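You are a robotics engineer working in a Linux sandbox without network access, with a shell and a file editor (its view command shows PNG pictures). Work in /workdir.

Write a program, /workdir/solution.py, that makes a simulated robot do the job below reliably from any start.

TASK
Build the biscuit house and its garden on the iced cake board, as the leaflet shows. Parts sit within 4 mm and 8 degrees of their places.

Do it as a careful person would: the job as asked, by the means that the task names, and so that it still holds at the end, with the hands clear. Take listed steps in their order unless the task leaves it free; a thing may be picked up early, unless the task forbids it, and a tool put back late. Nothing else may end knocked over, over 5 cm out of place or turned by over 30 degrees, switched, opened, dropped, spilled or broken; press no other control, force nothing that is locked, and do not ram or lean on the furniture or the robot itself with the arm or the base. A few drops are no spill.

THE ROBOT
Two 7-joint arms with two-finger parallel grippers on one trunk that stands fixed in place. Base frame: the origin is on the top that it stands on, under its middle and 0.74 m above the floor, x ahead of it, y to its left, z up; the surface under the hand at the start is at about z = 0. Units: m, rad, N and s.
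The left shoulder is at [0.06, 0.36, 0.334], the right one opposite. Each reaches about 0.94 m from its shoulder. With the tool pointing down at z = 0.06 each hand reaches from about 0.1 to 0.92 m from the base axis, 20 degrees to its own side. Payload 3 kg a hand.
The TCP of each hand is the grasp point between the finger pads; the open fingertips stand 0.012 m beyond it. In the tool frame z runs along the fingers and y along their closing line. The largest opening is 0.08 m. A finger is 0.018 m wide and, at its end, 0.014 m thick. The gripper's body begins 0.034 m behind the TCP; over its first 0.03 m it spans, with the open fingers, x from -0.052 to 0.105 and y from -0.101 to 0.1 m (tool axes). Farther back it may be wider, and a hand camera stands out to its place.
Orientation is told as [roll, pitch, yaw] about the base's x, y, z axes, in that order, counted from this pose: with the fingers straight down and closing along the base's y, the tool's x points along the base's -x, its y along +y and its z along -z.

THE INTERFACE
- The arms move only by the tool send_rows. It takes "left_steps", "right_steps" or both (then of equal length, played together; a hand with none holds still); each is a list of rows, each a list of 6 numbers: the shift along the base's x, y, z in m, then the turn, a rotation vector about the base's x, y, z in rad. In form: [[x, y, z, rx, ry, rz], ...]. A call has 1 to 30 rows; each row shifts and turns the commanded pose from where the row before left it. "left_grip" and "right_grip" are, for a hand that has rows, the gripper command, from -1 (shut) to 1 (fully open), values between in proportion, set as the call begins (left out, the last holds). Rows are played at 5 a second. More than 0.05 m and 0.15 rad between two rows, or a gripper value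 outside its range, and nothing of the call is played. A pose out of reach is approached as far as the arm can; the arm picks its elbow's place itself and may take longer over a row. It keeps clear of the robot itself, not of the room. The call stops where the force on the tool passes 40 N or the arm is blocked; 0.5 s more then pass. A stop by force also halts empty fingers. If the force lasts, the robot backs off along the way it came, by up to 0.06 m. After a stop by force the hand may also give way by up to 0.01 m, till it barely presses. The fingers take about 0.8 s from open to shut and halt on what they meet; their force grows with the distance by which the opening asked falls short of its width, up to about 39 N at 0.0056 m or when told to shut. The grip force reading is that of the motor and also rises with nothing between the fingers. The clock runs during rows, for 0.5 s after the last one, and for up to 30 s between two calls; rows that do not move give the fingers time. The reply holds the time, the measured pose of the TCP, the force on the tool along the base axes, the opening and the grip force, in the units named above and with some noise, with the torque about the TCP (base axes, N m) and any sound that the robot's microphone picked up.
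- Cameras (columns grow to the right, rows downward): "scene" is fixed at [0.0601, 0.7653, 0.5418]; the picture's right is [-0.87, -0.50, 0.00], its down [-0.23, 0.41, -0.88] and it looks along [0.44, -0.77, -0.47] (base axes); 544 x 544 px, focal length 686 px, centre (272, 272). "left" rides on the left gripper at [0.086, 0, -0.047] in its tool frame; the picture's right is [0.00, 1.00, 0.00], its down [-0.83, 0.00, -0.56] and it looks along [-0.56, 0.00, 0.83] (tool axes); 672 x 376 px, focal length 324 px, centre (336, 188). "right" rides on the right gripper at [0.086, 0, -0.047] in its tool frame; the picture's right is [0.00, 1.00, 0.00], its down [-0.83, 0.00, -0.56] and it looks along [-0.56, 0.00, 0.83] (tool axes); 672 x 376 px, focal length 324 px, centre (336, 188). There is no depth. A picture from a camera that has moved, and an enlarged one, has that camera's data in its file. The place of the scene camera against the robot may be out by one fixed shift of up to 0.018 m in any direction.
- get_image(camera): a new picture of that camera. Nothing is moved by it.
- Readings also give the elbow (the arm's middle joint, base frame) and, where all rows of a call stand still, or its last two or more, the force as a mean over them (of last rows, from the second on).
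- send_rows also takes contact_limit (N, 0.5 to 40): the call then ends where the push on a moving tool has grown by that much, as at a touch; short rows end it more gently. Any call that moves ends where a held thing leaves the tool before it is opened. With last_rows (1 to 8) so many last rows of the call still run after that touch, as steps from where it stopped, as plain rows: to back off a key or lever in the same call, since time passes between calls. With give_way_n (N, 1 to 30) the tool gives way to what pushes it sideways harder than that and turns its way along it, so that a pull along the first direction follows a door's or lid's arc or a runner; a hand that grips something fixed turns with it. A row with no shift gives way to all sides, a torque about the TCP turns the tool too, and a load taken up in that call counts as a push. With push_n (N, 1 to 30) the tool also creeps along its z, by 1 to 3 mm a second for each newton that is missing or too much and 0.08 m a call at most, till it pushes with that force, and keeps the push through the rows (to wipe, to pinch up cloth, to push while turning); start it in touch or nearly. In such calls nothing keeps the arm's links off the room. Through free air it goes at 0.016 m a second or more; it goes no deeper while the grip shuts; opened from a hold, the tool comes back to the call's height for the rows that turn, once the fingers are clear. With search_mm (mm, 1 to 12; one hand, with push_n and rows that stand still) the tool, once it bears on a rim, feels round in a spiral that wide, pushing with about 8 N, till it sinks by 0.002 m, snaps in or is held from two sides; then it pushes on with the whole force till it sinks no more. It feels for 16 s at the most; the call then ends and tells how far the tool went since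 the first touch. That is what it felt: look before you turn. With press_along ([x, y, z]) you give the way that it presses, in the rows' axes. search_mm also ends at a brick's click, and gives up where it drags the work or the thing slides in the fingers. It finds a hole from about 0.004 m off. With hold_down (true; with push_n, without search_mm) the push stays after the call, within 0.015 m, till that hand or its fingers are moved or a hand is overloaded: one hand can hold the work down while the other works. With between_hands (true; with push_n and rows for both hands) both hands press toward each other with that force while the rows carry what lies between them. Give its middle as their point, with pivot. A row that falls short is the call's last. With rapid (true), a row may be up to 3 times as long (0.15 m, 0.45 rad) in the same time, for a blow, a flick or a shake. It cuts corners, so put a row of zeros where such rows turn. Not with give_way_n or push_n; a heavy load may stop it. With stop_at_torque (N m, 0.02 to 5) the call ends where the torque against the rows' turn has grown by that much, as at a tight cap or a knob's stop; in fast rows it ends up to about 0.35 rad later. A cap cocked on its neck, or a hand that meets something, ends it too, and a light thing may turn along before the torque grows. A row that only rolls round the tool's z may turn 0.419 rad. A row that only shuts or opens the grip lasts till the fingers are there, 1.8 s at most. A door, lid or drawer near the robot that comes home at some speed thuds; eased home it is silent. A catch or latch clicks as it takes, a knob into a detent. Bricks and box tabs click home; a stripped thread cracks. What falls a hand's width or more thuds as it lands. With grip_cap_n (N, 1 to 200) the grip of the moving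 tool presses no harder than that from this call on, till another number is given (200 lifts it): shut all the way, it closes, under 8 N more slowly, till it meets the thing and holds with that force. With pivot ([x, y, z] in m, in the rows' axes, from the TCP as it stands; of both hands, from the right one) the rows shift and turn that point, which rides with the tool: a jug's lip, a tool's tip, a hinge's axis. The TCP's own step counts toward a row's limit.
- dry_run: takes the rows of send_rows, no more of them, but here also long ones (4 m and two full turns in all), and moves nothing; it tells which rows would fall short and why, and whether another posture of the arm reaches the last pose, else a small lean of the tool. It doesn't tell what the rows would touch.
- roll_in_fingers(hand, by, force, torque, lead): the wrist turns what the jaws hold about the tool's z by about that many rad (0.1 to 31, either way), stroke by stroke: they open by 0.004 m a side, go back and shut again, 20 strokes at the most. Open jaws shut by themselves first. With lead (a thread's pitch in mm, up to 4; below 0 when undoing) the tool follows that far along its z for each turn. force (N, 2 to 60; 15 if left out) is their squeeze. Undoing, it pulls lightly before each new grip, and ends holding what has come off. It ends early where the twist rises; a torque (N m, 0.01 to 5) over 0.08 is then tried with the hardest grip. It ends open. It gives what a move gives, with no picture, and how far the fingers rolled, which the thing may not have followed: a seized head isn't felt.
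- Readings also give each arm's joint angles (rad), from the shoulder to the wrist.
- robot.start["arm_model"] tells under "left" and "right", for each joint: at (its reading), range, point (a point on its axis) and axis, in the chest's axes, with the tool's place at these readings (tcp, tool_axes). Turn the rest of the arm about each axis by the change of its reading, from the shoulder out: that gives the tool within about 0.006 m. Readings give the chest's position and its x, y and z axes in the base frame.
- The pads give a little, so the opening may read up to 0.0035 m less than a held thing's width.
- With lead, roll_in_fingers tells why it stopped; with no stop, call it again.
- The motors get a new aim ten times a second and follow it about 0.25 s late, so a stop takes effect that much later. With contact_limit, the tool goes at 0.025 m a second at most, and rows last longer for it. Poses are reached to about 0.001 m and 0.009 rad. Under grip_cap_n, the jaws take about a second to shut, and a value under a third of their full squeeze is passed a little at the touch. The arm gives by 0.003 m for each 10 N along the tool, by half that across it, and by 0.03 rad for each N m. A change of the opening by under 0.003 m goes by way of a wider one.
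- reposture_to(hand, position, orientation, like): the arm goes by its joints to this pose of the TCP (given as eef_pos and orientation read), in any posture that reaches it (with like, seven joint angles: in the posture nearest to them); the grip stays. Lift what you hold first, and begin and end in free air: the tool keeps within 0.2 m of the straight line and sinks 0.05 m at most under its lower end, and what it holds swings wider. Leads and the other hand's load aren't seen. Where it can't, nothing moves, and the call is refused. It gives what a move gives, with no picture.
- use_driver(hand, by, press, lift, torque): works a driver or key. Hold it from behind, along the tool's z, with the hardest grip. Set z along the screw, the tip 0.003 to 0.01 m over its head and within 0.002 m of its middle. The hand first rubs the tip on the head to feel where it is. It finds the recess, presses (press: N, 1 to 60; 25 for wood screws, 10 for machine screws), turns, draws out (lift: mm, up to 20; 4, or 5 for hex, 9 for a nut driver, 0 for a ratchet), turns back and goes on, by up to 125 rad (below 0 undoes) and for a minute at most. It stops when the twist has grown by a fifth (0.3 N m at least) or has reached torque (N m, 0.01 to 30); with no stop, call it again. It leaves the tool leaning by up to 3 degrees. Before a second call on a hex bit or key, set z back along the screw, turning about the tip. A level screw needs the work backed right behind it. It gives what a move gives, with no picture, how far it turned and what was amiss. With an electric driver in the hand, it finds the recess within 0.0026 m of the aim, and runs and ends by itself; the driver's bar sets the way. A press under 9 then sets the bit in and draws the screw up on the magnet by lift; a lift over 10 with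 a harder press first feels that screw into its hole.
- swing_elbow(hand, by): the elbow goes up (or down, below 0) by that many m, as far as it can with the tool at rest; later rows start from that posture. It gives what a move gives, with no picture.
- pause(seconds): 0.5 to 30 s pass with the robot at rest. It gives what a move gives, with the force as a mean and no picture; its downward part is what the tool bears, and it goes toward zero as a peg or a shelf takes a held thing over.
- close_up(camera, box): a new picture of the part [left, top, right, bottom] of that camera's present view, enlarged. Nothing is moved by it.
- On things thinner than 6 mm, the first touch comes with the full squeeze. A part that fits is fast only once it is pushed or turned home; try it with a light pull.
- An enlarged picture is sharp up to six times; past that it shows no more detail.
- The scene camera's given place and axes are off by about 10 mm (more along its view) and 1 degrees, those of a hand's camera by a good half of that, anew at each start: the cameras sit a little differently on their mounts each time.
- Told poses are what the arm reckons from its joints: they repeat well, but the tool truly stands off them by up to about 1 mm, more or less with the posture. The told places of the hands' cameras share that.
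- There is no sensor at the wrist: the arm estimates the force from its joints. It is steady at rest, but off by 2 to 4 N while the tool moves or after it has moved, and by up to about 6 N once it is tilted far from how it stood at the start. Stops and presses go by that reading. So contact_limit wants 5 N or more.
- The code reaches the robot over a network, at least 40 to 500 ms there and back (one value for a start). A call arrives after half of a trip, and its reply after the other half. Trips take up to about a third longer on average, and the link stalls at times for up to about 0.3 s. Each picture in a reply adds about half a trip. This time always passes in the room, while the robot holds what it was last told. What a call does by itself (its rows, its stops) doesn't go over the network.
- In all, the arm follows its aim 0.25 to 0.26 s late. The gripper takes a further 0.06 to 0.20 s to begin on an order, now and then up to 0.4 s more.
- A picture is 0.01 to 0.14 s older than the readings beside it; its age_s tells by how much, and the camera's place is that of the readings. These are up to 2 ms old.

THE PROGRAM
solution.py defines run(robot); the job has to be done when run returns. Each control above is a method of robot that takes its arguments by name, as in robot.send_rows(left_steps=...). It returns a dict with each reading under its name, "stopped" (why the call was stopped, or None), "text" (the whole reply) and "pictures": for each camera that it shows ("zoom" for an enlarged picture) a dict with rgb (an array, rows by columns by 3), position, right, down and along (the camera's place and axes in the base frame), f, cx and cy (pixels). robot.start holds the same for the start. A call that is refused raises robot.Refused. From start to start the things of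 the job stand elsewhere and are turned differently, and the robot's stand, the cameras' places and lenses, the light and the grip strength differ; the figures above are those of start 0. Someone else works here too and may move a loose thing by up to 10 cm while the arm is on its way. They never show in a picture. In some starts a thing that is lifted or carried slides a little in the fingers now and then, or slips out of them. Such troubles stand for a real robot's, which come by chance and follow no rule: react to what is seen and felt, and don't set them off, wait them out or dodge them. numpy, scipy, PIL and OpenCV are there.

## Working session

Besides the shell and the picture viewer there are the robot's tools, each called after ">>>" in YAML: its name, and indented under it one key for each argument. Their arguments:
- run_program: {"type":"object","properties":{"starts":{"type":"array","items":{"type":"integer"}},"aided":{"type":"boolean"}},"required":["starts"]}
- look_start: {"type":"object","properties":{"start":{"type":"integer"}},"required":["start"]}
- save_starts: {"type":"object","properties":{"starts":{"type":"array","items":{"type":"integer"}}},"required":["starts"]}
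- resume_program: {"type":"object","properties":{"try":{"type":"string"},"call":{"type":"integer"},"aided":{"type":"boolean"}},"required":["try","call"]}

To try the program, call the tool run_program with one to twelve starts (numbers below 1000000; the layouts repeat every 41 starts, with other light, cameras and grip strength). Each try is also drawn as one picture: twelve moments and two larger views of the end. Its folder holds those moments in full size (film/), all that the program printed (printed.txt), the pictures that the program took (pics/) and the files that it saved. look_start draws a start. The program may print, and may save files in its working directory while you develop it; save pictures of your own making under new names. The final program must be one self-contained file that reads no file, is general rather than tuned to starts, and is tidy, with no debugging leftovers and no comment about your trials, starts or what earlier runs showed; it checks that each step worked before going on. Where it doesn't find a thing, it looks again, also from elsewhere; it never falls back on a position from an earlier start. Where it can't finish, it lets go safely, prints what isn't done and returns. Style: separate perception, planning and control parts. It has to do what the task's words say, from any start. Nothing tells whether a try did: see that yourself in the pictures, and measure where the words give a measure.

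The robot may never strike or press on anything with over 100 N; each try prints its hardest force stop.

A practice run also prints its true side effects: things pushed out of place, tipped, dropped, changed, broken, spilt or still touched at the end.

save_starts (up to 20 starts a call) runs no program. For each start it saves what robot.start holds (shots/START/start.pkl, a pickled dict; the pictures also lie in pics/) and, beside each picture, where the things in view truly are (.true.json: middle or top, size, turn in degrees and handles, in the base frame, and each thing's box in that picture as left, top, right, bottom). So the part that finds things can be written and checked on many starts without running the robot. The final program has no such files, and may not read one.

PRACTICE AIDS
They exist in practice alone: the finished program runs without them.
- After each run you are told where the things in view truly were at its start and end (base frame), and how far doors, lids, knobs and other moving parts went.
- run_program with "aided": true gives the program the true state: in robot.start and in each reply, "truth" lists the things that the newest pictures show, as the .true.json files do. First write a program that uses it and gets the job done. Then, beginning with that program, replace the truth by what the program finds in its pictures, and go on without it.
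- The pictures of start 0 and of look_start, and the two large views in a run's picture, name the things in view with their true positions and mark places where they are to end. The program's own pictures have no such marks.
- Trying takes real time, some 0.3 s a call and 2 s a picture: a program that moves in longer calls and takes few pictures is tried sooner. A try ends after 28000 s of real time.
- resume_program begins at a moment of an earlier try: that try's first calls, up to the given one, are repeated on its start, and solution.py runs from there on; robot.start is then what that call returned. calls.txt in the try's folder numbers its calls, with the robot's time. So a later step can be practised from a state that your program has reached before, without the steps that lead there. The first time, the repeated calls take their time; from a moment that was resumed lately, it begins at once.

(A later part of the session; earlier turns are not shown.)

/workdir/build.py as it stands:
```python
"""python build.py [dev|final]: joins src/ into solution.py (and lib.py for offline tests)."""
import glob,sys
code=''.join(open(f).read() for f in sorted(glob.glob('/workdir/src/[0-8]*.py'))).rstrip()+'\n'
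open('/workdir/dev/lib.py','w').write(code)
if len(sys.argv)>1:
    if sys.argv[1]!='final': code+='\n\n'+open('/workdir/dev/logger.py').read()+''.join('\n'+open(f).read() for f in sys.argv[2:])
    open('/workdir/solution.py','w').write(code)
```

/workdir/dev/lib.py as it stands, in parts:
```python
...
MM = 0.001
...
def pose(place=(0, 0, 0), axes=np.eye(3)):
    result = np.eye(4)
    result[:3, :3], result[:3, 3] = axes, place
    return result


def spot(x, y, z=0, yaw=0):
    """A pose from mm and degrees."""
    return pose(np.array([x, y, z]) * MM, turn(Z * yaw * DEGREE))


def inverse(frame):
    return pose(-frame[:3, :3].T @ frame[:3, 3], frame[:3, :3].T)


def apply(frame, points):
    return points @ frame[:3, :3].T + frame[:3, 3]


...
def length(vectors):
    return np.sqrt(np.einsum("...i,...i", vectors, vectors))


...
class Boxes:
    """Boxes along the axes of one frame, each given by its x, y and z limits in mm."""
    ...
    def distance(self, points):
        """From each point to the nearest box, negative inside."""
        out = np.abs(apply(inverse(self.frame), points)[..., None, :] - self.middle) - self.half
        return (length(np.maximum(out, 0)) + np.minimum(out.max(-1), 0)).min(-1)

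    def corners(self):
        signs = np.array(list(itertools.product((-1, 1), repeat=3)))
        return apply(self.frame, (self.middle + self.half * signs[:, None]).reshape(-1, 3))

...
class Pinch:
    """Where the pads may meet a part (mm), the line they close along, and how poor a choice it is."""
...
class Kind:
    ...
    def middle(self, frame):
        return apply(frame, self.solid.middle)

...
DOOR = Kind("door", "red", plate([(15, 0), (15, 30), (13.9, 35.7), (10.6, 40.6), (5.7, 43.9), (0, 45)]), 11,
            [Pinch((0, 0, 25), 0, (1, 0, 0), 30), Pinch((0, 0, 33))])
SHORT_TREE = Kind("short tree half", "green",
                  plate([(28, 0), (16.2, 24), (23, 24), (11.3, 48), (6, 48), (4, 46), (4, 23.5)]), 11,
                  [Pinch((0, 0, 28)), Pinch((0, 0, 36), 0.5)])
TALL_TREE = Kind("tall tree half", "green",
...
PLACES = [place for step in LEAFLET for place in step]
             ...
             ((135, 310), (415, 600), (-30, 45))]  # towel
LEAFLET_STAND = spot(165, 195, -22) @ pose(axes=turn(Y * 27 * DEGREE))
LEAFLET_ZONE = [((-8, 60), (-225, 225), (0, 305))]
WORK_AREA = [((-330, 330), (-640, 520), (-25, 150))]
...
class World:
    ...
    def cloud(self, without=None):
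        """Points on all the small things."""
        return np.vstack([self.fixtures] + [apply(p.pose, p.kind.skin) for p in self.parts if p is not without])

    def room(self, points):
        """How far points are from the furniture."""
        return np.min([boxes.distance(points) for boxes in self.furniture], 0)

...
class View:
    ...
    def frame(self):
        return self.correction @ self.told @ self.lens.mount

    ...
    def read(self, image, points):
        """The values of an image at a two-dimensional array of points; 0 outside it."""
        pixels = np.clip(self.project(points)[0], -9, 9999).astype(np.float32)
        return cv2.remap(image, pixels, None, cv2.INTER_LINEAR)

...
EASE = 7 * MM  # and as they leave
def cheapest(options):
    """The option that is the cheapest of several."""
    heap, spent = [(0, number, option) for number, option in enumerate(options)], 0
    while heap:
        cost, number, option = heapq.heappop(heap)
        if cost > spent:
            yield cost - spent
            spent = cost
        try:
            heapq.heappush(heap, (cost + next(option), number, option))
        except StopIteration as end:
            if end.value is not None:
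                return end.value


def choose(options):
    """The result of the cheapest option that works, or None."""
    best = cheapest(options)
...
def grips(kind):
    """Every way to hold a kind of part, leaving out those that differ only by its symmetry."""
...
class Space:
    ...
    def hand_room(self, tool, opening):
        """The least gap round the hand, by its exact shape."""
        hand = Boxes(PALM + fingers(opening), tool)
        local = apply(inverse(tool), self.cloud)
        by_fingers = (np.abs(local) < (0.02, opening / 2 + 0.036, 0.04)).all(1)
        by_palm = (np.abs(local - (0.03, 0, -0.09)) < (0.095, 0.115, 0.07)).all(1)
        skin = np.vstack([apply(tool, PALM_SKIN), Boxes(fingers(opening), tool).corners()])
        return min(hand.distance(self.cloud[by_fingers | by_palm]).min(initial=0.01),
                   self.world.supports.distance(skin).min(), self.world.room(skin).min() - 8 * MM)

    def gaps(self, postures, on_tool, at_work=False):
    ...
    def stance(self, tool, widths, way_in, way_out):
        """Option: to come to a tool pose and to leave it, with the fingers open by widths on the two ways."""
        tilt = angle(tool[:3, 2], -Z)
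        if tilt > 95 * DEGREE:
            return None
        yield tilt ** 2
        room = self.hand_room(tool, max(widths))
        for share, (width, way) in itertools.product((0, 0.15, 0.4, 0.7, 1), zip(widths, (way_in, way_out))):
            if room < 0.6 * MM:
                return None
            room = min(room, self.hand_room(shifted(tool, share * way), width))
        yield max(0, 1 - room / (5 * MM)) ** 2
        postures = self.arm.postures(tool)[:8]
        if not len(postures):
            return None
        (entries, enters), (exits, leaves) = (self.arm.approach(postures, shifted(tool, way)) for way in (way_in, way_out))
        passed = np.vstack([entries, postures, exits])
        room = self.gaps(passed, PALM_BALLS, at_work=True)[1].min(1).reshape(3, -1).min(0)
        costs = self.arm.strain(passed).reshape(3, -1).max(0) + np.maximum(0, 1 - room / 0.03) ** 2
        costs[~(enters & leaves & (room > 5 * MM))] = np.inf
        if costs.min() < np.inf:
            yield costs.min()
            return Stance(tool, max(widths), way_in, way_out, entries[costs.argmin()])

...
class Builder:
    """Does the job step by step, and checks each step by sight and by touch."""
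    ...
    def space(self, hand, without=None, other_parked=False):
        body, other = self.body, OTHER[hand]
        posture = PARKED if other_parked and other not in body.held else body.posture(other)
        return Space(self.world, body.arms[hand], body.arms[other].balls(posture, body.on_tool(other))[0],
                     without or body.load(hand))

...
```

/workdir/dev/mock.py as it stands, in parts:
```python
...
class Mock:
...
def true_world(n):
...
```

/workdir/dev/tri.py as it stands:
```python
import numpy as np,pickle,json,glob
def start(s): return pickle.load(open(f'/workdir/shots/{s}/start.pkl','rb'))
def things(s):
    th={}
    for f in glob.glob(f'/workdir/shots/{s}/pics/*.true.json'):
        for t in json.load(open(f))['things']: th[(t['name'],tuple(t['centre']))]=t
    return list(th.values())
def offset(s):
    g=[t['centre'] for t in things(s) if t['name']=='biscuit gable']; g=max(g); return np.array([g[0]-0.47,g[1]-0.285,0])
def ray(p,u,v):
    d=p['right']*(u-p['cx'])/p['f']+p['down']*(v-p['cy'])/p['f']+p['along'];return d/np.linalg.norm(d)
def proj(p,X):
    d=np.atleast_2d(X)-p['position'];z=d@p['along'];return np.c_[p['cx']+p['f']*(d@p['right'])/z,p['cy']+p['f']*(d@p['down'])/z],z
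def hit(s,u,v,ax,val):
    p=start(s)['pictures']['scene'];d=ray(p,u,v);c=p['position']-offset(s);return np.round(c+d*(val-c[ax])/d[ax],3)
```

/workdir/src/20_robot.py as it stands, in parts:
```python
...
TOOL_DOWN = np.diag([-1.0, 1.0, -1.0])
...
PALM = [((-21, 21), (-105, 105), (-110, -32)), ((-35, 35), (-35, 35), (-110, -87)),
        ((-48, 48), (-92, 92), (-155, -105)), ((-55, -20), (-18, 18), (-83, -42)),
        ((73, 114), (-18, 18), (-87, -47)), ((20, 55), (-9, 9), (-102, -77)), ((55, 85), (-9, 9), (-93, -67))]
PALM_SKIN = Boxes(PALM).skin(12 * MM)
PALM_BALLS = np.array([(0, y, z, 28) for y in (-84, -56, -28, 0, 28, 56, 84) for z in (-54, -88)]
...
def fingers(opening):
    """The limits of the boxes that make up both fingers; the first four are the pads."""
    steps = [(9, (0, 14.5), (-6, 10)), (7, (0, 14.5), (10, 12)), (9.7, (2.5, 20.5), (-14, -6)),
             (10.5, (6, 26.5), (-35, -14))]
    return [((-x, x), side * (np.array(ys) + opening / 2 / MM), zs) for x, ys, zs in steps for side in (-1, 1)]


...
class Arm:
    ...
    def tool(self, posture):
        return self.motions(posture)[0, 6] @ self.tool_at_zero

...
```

View /tmp/a.png

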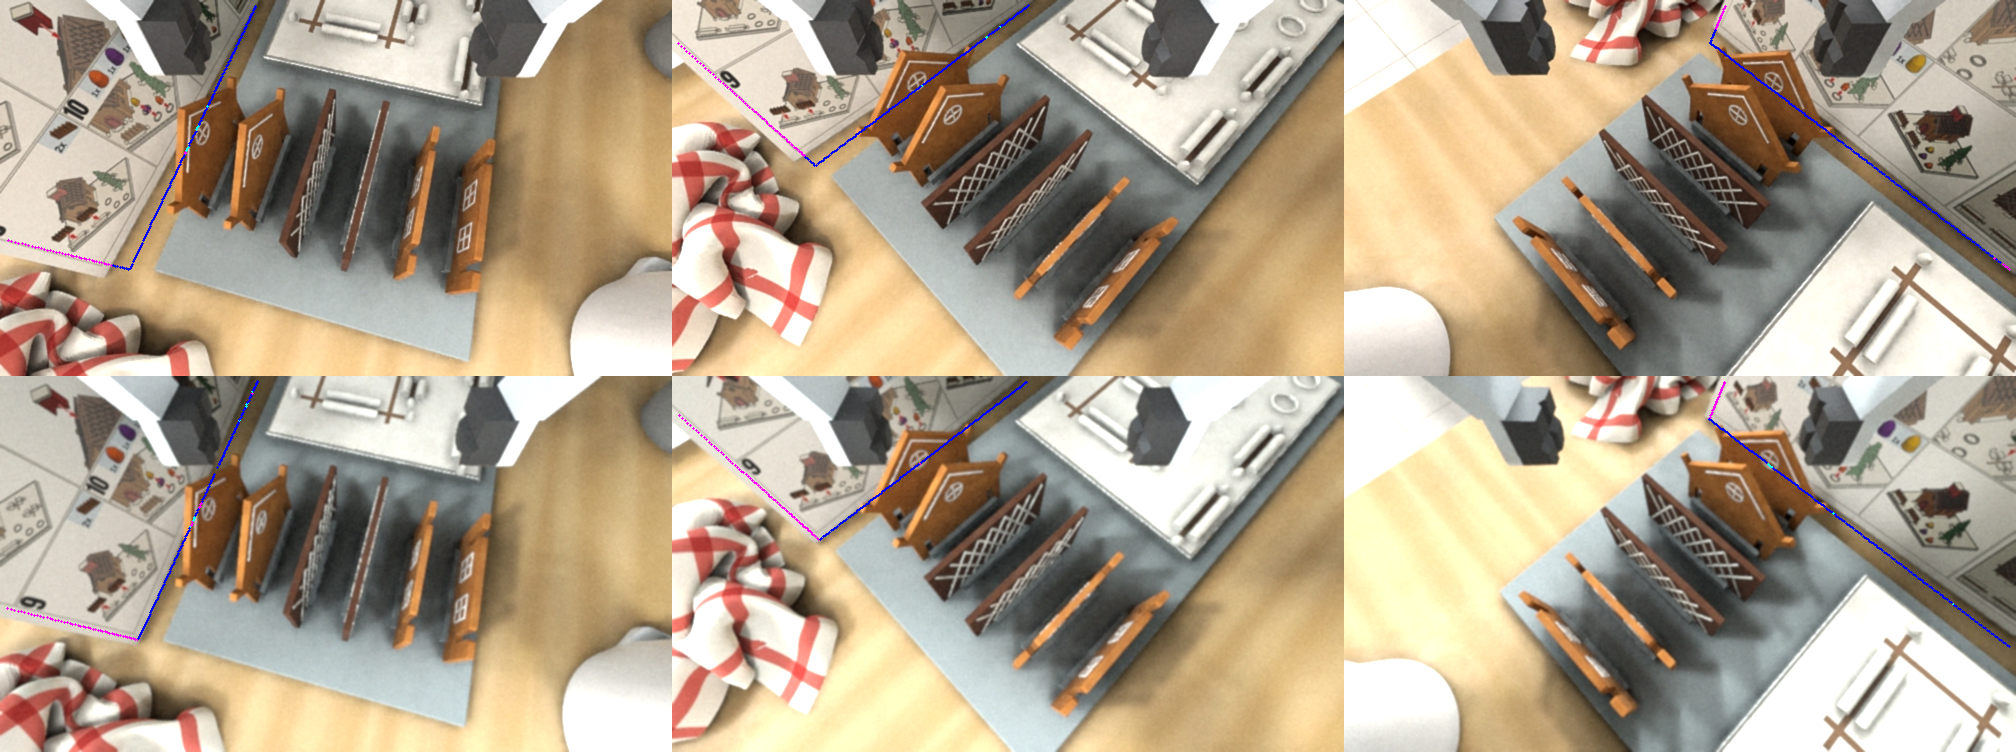

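```bash
cd /workdir && cat > ed.py <<'E'
def ed(name,*pairs):
    import glob
    f,=glob.glob(f'/workdir/src/{name}*.py'); s=open(f).read()
    for a,b in zip(pairs[::2],pairs[1::2]):
        assert s.count(a)==1,(s.count(a),a); s=s.replace(a,b)
    open(f,'w').write(s)
def cut(name,a,b,new):
    """replace from marker a up to (not including) marker b"""
    import glob
    f,=glob.glob(f'/workdir/src/{name}*.py'); s=open(f).read()
    assert s.count(a)==1,(s.count(a),a); i=s.index(a); j=s.index(b,i+1) if b else len(s)
    open(f,'w').write(s[:i]+new+s[j:])
E
python - <<'E'
from ed import *
ed('00','''        out = np.abs(apply(inverse(self.frame), points)[..., None, :] - self.middle) - self.half
        return (length(np.maximum(out, 0)) + np.minimum(out.max(-1), 0)).min(-1)
''','''        local = self.frame[:3, :3].T @ (points.reshape(-1, 3) - self.frame[:3, 3]).T
        out = np.array([np.abs(local[k] - self.middle[:, k, None]) - self.half[:, k, None] for k in range(3)])
        gaps = np.sqrt((np.maximum(out, 0) ** 2).sum(0)) + np.minimum(out.max(0), 0)
        return gaps.min(0).reshape(points.shape[:-1])
''')
ed('10','spot(165, 195, -22)','spot(168, 190, -22)','((-8, 60), (-225, 225), (0, 305))','((0, 60), (-218, 218), (0, 305))',
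'[Pinch((0, 0, 28)), Pinch((0, 0, 36), 0.5)]','[Pinch((0, 0, 28)), Pinch((0, 0, 37), 0.1, shallow=(0, 4))]')
ed('40','''        hand = Boxes(PALM + fingers(opening), tool)
        local = apply(inverse(tool), self.cloud)
        by_fingers = (np.abs(local) < (0.02, opening / 2 + 0.036, 0.04)).all(1)
        by_palm = (np.abs(local - (0.03, 0, -0.09)) < (0.095, 0.115, 0.07)).all(1)
        skin = np.vstack([apply(tool, PALM_SKIN), Boxes(fingers(opening), tool).corners()])
        return min(hand.distance(self.cloud[by_fingers | by_palm]).min(initial=0.01),
                   self.world.supports.distance(skin).min(), self.world.room(skin).min() - 8 * MM)
''','''        hand = Boxes(PALM + fingers(opening), tool)
        x, y, z = tool[:3, :3].T @ self.cloud.T - (tool[:3, 3] @ tool[:3, :3])[:, None]
        by_fingers = (np.abs(x) < 0.02) & (np.abs(y) < opening / 2 + 0.036) & (z < 0.02)
        by_palm = (np.abs(x - 0.03) < 0.095) & (np.abs(y) < 0.115) & (z < -0.022)
        skin = np.vstack([apply(tool, PALM_SKIN), hand.corners()])
        return min(hand.distance(self.cloud[by_fingers | by_palm]).min(initial=0.01),
                   self.world.supports.distance(skin).min(), self.world.room(skin).min() - 4 * MM)
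''','''        yield max(0, 1 - room / (5 * MM)) ** 2
''','''        yield max(0, 1 - room / (5 * MM)) ** 2 - HEADWAY
''','''            yield costs.min()
            return Stance''','''            yield costs.min() - HEADWAY
            return Stance''','''GAPE =''','''HEADWAY = 0.25  # taken off an option's cost for each hard test that it passes, which shortens the search
GAPE =''','''            if end.value is not None:
                return end.value


def choose''','''            if end.value is not None:
                yield cost - spent
                return end.value


def choose''')
ed('20','PALM_SKIN = Boxes(PALM).skin(12 * MM)','PALM_SKIN = Boxes(PALM[:3]).skin(25 * MM)')
E
python build.py; cat > /tmp/t5.py <<'E'
import sys,time; sys.path.insert(0,'/workdir/dev')
from mock import *
m=Mock(0); b=Builder(m); W=b.world=true_world(0)
for p,(k,g) in zip([W.parts[i] for i in (0,1,4,5)],PLACES): p.pose=W.board@g
door=[p for p in W.parts if p.kind is DOOR][0]; s=b.space('right',door,True); goal=W.board@PLACES[4][1]
for g in grips(DOOR):
  if g.width>.02 and g.tool[2,2]<-.5:
    for tw in DOOR.twins:
        out=[]
        for T in (goal@tw@g.tool,door.pose@tw@g.tool):
            out.append([round(Boxes([bx],T).distance(s.cloud).min()*1e3) for bx in PALM+fingers(g.width+EASE)[::2]])
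        print(Rotation.from_matrix(T[:3,:3]@TOOL_DOWN).as_euler('xyz',degrees=True).round(),out)
E
python /tmp/t5.py
```

```text
[ 0.  0. -0.] [[-4, 15, 33, -3, 64, 37, 72, 4, 4, -2, -8], [40, 83, 99, 36, 99, 101, 115, 43, 45, 42, 42]]
[  0.   0. 180.] [[-4, 15, 33, 31, -9, 5, 20, 4, 4, -2, -8], [40, 83, 99, 80, 27, 71, 52, 43, 45, 42, 42]]
[ 0. 15. -0.] [[-21, 12, 30, 8, 70, 17, 52, 4, 4, -2, -8], [30, 69, 76, 21, 107, 89, 113, 41, 47, 39, 37]]
[  0.  15. 180.] [[4, 22, 40, 38, 8, 12, 14, 4, 4, -2, -3], [37, 96, 104, 85, 55, 85, 75, 41, 43, 45, 47]]
[ 0. 30. -0.] [[-17, 14, 5, 14, 50, 4, 32, 4, 3, -2, -8], [20, 49, 48, 8, 114, 76, 102, 40, 49, 35, 30]]
[  0.  30. 180.] [[7, 38, 52, 25, 16, 24, 14, 4, 3, -1, 2], [28, 96, 91, 80, 72, 98, 88, 41, 41, 48, 51]]
[ 0. 45. -0.] [[-16, 1, -23, 5, 32, 11, 15, 3, 3, -2, -8], [9, 24, 19, -2, 104, 62, 90, 39, 52, 33, 21]]
[  0.  45. 180.] [[14, 55, 65, 7, 12, 40, 29, 3, 3, 2, 7], [18, 87, 80, 76, 86, 110, 101, 41, 41, 52, 49]]
[ 0. 60. -0.] [[-21, -7, -25, 3, 17, 23, 13, 3, 4, -2, -9], [-3, -1, -1, -7, 91, 48, 76, 40, 55, 32, 14]]
[  0.  60. 180.] [[21, 34, 46, -7, 27, 60, 47, 3, 4, 5, 11], [8, 81, 70, 73, 99, 107, 113, 41, 41, 53, 47]]
[  0. -60.  -0.] [[21, 34, 46, 28, 13, 23, 16, 3, 4, 5, 11], [8, 81, 70, 86, 86, 95, 94, 41, 41, 55, 62]]
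[  0. -60. 180.] [[-21, -7, -25, -8, -4, -9, -9, 3, 4, -2, -9], [-3, -1, -1, 38, -5, -5, -9, 40, 55, 32, 14]]
[  0. -45.  -0.] [[14, 55, 65, 10, 8, 40, 29, 3, 3, 2, 7], [18, 87, 80, 75, 86, 100, 96, 41, 41, 52, 58]]
[  0. -45. 180.] [[-16, 1, -23, -17, -16, -6, -9, 3, 3, -2, -8], [9, 24, 19, 50, -18, 4, -6, 39, 52, 33, 21]]
[  0. -30.  -0.] [[7, 38, 52, -6, 24, 58, 46, 4, 3, -1, 2], [28, 96, 91, 63, 88, 106, 101, 41, 41, 48, 53]]
[ -0. -30. 180.] [[-17, 14, 5, -3, -16, 5, -9, 4, 3, -2, -8], [20, 49, 48, 62, -14, 27, -3, 40, 49, 35, 30]]
[  0. -15.  -0.] [[4, 22, 40, -17, 45, 57, 65, 4, 4, -2, -3], [37, 96, 104, 50, 93, 112, 108, 41, 43, 45, 47]]
[  0. -15. 180.] [[-21, 12, 30, 17, -18, 17, -2, 4, 4, -2, -8], [30, 69, 76, 72, -1, 52, 24, 41, 47, 39, 37]]
```

```bash
cd /workdir && python - <<'E'
from ed import *
ed('20','''(9.7, (2.5, 20.5), (-14, -6)),
             (10.5, (6, 26.5), (-35, -14))]''','''(9.3, (6, 17.5), (-10, -6)),
             (9.8, (6, 21), (-15, -10)), (10.5, (6, 26.5), (-35, -15))]''')
ed('10','Pinch((0, 0, 25), 0, (1, 0, 0), 30)','Pinch((0, 0, 24), 0, (1, 0, 0), 30, (0, 3))')
E
python build.py; python /tmp/t3.py 0 5 11 16 2>&1 | sed 's/array//g; s/  */ /g; s/\. / /g; s/\.,/,/g' | grep -v -e tree -e unknown
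```

```text
start 0 [0 0 0.] [ 308.4 -334.8 401.9] [ 179.9 1.2 -180 ] 0.035
wall right 1.8s [0.24 0.29] [26 0 49.] take [ 0 15 -90.] [ 0.9 0.5 0.4 2.1 -0.2 0.3 -3.3] set (([ 0, 15, 0.]), ([0.7, 0.3, 0.1, 2.2, 0.2, 0.8, 0.6]))
wall right 0.9s [0.29 0.29] [26 0 49.] take [ 0 15 -90.] [ 0.8 0.5 0.4 2 -0.3 0.4 -3.3] set (([ 0, 15, 0.]), ([0.7, 0.5, 0.1, 2 , 0.2, 0.9, 0.7]))
gable left 0.1s [0.42 0.29] [ 0 0 84.] take [ 0 0 90.] [ 0.3 -0.2 -0.1 2.8 -0 0.5 1.8] set (([ 0, 0, -90.]), ([ 0.6, -0 , 0.1, 2.4, 0 , 0.7, -0.9]))
gable left 0.1s [0.47 0.29] [ 0 0 84.] take [ 0 0 -90.] [ 0.2 -0.1 -0 2.7 -0 0.5 -1.4] set (([ 0, 0, -90.]), ([ 0.7, -0.2, 0.1, 2.6, 0 , 0.7, -0.8]))
door right 0.3s [ 0.3 -0.24] [ 0 -3 29.] take [ 0 30 -0.] [ 0.3 0.1 -0 2.7 0.2 0.9 0.2] set (([ 0, 30, 180.]), ([ 1 , 0.2, 0.1, 2.4, -1.3, 0.5, -1 ]))
roof left 0.4s [0.38 0.29] [ 1 0 61.] take [ 0 15 -90.] [ 0.3 -0.2 0 2.9 -0.4 0.6 -0.8] set (([51, 10, 12.]), ([ 0.9, 0.4, 0 , 1.9, -0.3, 1.6, 1.1]))
roof left 1.0s [0.33 0.29] [66 0 48.] take [-0 60 90.] [-0.4 0.2 -0.3 2.7 0.9 1.2 0.2] set (([ 67, 34, -127.]), ([ 1 , -0 , 0.1, 2.9, -2.3, 1 , 0.7]))
fence right 1.0s [ 0.36 -0.24] [26 0 31.] take [ 0 0 90.] [ 0.4 -0.1 0 2.9 0 0.3 -1.1] set (([ 0, 0, 90.]), ([ 1 , 0.3, 0.2, 2.3, -0.1, 0.5, -0.3]))
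fence left 0.3s [ 0.36 -0.34] [ 4 0 29.] take [-0 30 90.] [ 0.6 0.9 0.6 1.8 -0.5 0.2 -3.3] set (([ 0, 30, -90.]), ([ 1 , 0.3, 0.1, 2.3, -0.3, 1 , -0.2]))
orange gumdrop right 1.3s [ 0.5 -0.43] [ 2 0 19.] take [ 0 15 87.] [ 0.5 0.3 -0.6 2.6 -0.3 0.4 -1.2] set (([ 0, 15, 45.]), ([ 0.7, -0 , 0.1, 2.8, 0 , 0.6, 0 ]))
purple gumdrop right 1.5s [ 0.51 -0.39] [ 2 0 19.] take [ 0 15 6.] [ 0.1 0.3 -0.2 2.3 0 0.7 -0.2] set (([ 0, 15, 0.]), ([0.7, 0 , 0.2, 2.8, 0.4, 0.5, 0.5]))
start 5 [-0.05 -0.1 0 ] [ 308.5 -335.1 401.7] [ 179.9 1.2 -180 ] 0.093
wall right 0.1s [0.19 0.19] [ 0 0 49.] take [ 0 0 90.] [ 1.1 0.4 0.2 2.2 -0.1 0.6 -0.1] set (([0, 0, 0.]), ([ 0.7, -0 , 0.1, 2.8, 0 , 0.4, 0.8]))
wall right 0.1s [0.24 0.19] [ 0 0 49.] take [ 0 0 90.] [ 1 0.4 0.2 2.1 -0.2 0.6 -0.2] set (([0, 0, 0.]), ([ 0.7, 0.1, 0.2, 2.6, -0 , 0.5, 0.9]))
gable left 0.1s [0.37 0.19] [ 0 0 84.] take [ 0 0 -90.] [ 0.5 -0.2 0.1 2.8 0 0.5 -1.1] set (([ 0, 0, -90.]), ([ 0.7, 0.1, 0.2, 2.3, -0 , 0.7, -0.7]))
gable left 0.1s [0.42 0.19] [ 0 0 84.] take [ 0 0 -90.] [ 0.4 -0.1 0 2.7 0 0.5 -1.1] set (([ 0, 0, -90.]), ([ 0.9, -0 , 0.2, 2.5, 0 , 0.7, -0.5]))
door right 0.7s [ 0.26 -0.34] [ 0 -3 29.] take [ 0 30 -0.] [ 1.4 -0.8 -1.6 2.8 -0.8 1.2 0.7] set (([ 0, 30, 180.]), ([ 0.8, 0 , 0.2, 2.8, -1.5, 0.4, -0.8]))
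roof right 0.5s [0.28 0.19] [ 1 0 61.] take [ 0 15 -90.] [ 0.5 0.4 0.7 2.3 -0.4 0.3 -3.3] set (([51, 10, 12.]), ([ 0.5, -0 , 0.1, 2.7, 1.4, 0.9, -0.7]))
roof NO PLAN 1.6s [328 185 10.] [ 0 0 90.]
chimney NO PLAN 2.3s [ 94 -238 0.] [ 0 0 -80.]
fence left 4.0s [ 0.31 -0.34] [ 4 0 29.] take [-0 30 90.] [ 0.7 0.8 0.5 1.9 -0.4 0.1 -3.3] set (([-0, 30, 90.]), ([1.2, 0 , 0.1, 2.7, 2.2, 0.2, 0.6]))
fence right 2.2s [ 0.31 -0.44] [28 0 29.] take [ 0 -15 -90.] [-0.1 0.2 0.4 2.7 2.4 -0.4 -0.6] set (([ 0, -15, 90.]), ([-0.9, -0.1, 1.4, 2.9, -1.8, -0.3, 0.8]))
purple gumdrop left 0.4s [ 0.49 -0.28] [ 0 0 19.] take [ 0 0 -49.] [ 0.9 1 0.1 1.1 -0.1 1 0.2] set (([ 0, 0, -150.]), ([ 1.1, 0.4, 0.2, 2.2, -0.2, 0.6, -1.2]))
yellow gumdrop left 1.3s [ 0.48 -0.35] [-2 0 19.] take [ -0 -15 -38.] [ 1.1 1 -0 1.2 -0.1 0.7 0.5] set (([ 0, -15, 60.]), ([ 0.5, 0.6, 0.8, 2 , -0.8, 1 , -3.5]))
start 11 [ 0 -0.2 0 ] [ 308.5 -334.9 401.9] [ 179.9 1.2 -180 ] 0.109
wall left 0.1s [0.29 0.09] [ 0 0 49.] take [ 0 0 -90.] [ 0.7 -0.1 0.1 2.9 0 0.4 -0.7] set (([0, 0, 0.]), ([ 1 , 0.5, 0.1, 1.9, -0.1, 0.7, 1.1]))
wall left 0.1s [0.24 0.09] [ 0 0 49.] take [ 0 0 -90.] [ 0.3 -0.2 0.8 2.9 0.4 0.4 -0.9] set (([0, 0, 0.]), ([ 0.9, 0.4, 0.1, 2.1, -0.1, 0.6, 1 ]))
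gable left 0.1s [0.42 0.09] [ 0 0 84.] take [ 0 0 -90.] [ 0.5 0 0.1 2.5 -0 0.6 -0.9] set (([ 0, 0, -90.]), ([ 0.8, 0.4, 0.1, 1.9, -0.1, 0.9, -0.6]))
gable right 0.1s [0.47 0.09] [ 0 0 84.] take [ 0 0 90.] [ 0.7 0.4 0.1 2 -0.1 0.7 -0.7] set (([ 0, 0, 90.]), ([ 0.6, -0.4, 0.1, 2.8, 0 , 0.7, -1 ]))
door right 0.3s [ 0.3 -0.44] [ 0 -3 29.] take [ 0 30 -0.] [-0 0.1 -0.2 2.7 -0.1 0.9 -0.1] set (([ 0, 30, 180.]), ([ 0.5, -0.1, 0.1, 2.9, -1.9, 0.3, -0.7]))
roof right 0.4s [0.33 0.09] [ 1 0 61.] take [-0 15 90.] [ 0.9 0.4 0.1 2.1 -0.2 0.9 -0.3] set (([51, 10, 12.]), ([ 0.2, -0 , 0.1, 2.6, 1.2, 1 , -0.7]))
roof right 0.7s [0.38 0.09] [63 0 37.] take [-0 45 90.] [ 1.2 1.1 -0 0.9 -0.3 1.8 -0.4] set (([ 59, 27, -143.]), ([ 0.9, -0.1, 0.2, 2.8, -1.2, 1.2, -1.4]))
chimney right 0.8s [ 0.5 -0.64] [ 0 -1 29.] take [-0 30 56.] [-0 0.5 -0.4 2.2 -0.6 0.7 -0.9] set (([ 0, 30, -0.]), ([0.4, 0 , 0.1, 2.4, 0.2, 1.2, 0.3]))
fence right 0.4s [ 0.36 -0.44] [ 4 0 29.] take [-0 30 90.] [-0 -0.1 0 2.9 -1.1 0.6 -0.6] set (([-0, 30, 90.]), ([ 0.9, 0.1, 0.2, 2.6, -0.3, 0.9, -0.3]))
fence right 1.2s [ 0.36 -0.54] [28 0 29.] take [-0 15 90.] [-0.3 -0.1 -0.3 2.9 -1 0.3 -1.1] set (([ 0, 15, -90.]), ([-0.6, 0 , 0.7, 2.9, -2.3, -0.3, -2.3]))
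orange gumdrop NO PLAN 4.0s [ 194.5 -342.7 5.9] [ 122 0 -146.]
yellow gumdrop right 1.8s [ 0.55 -0.57] [-2 0 19.] take [ 0 -15 -90.] [ 0.2 0.4 -0.5 2.3 -0.1 0.3 1.4] set (([ 0, -15, 60.]), ([-0.7, 0.1, 0.6, 2.9, -2 , -0.2, 0.9]))
start 16 [ 0 -0.1 0 ] [ 308.6 -334.9 402.2] [ 179.9 1.2 -180 ] 0.107
wall right 0.1s [0.24 0.19] [ 0 0 49.] take [ 0 0 90.] [ 1.1 0.4 0.2 2.1 -0.1 0.6 -0.2] set (([0, 0, 0.]), ([ 0.6, 0.1, 0 , 2.6, -0 , 0.4, 0.7]))
wall right 0.1s [0.29 0.19] [ 0 0 49.] take [ 0 0 90.] [ 1 0.4 0.2 2.1 -0.1 0.6 -0.3] set (([0, 0, 0.]), ([ 0.7, 0.2, 0.1, 2.5, -0 , 0.5, 0.8]))
gable left 0.1s [0.42 0.19] [ 0 0 84.] take [ 0 0 -90.] [ 0.4 -0.1 0.1 2.7 0 0.5 -1.1] set (([ 0, 0, -90.]), ([ 0.7, 0.2, 0.1, 2.2, -0 , 0.8, -0.7]))
gable left 0.1s [0.47 0.19] [ 0 0 84.] take [ 0 0 -90.] [ 0.4 0 0.1 2.6 -0 0.6 -1.2] set (([ 0, 0, -90.]), ([ 0.8, 0 , 0.2, 2.4, -0 , 0.7, -0.6]))
door right 0.3s [ 0.3 -0.34] [ 0 -3 29.] take [ 0 30 -0.] [ 0.1 0 -0 2.7 0 0.9 0 ] set (([ 0, 30, 180.]), ([ 0.7, 0.1, 0.1, 2.7, -1.5, 0.4, -0.8]))
roof right 0.5s [0.33 0.19] [ 1 0 61.] take [ 0 15 -90.] [ 0.4 0.5 0.6 2.2 -0.4 0.3 -3.4] set (([51, 10, 12.]), ([ 0.4, 0.1, 0.1, 2.5, 1.3, 0.9, -0.7]))
roof left 1.0s [0.38 0.19] [63 0 33.] take [ 0 45 90.] [-0 0.1 -0.1 2.8 1.2 0.8 0.4] set (([ 59, 27, -143.]), ([ 0.9, 0.1, 0.2, 2.6, -2.5, 0.7, 0.7]))
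chimney NO PLAN 1.1s [ 517.6 -401.2 2.9] [ 17 -0 -125.]
fence right 0.3s [ 0.36 -0.34] [ 4 0 29.] take [-0 30 90.] [ 0.3 -0 0 2.8 -0.8 0.7 -0.5] set (([-0, 30, 90.]), ([ 1 , 0.3, 0.1, 2.3, -0.3, 1.1, -0.2]))
fence left 1.3s [ 0.36 -0.44] [-4 0 29.] take [ 0 -30 -90.] [ 1 1 0.2 1.3 0.1 0.4 -0.6] set (([ -0, -30, 90.]), ([ 1.1, 0.5, 0.2, 2 , -0.3, 1.2, -3.3]))
purple gumdrop left 0.4s [ 0.52 -0.21] [ 0 0 19.] take [ 0 0 -165.] [ 0.8 0.9 0.1 1.4 -0.1 0.9 -1.9] set (([ 0, 0, -150.]), ([ 1 , 0.5, 0.2, 2.1, -0.2, 0.6, -1.3]))
yellow gumdrop right 1.0s [ 0.52 -0.34] [ 2 0 19.] take [ 0 15 151.] [ 0.6 0.3 -0.6 2.7 -0.4 0 -2.2] set (([ 0, 15, -75.]), ([ 0.6, -0 , 0.1, 2.9, 1 , 0.3, 1.1]))
```

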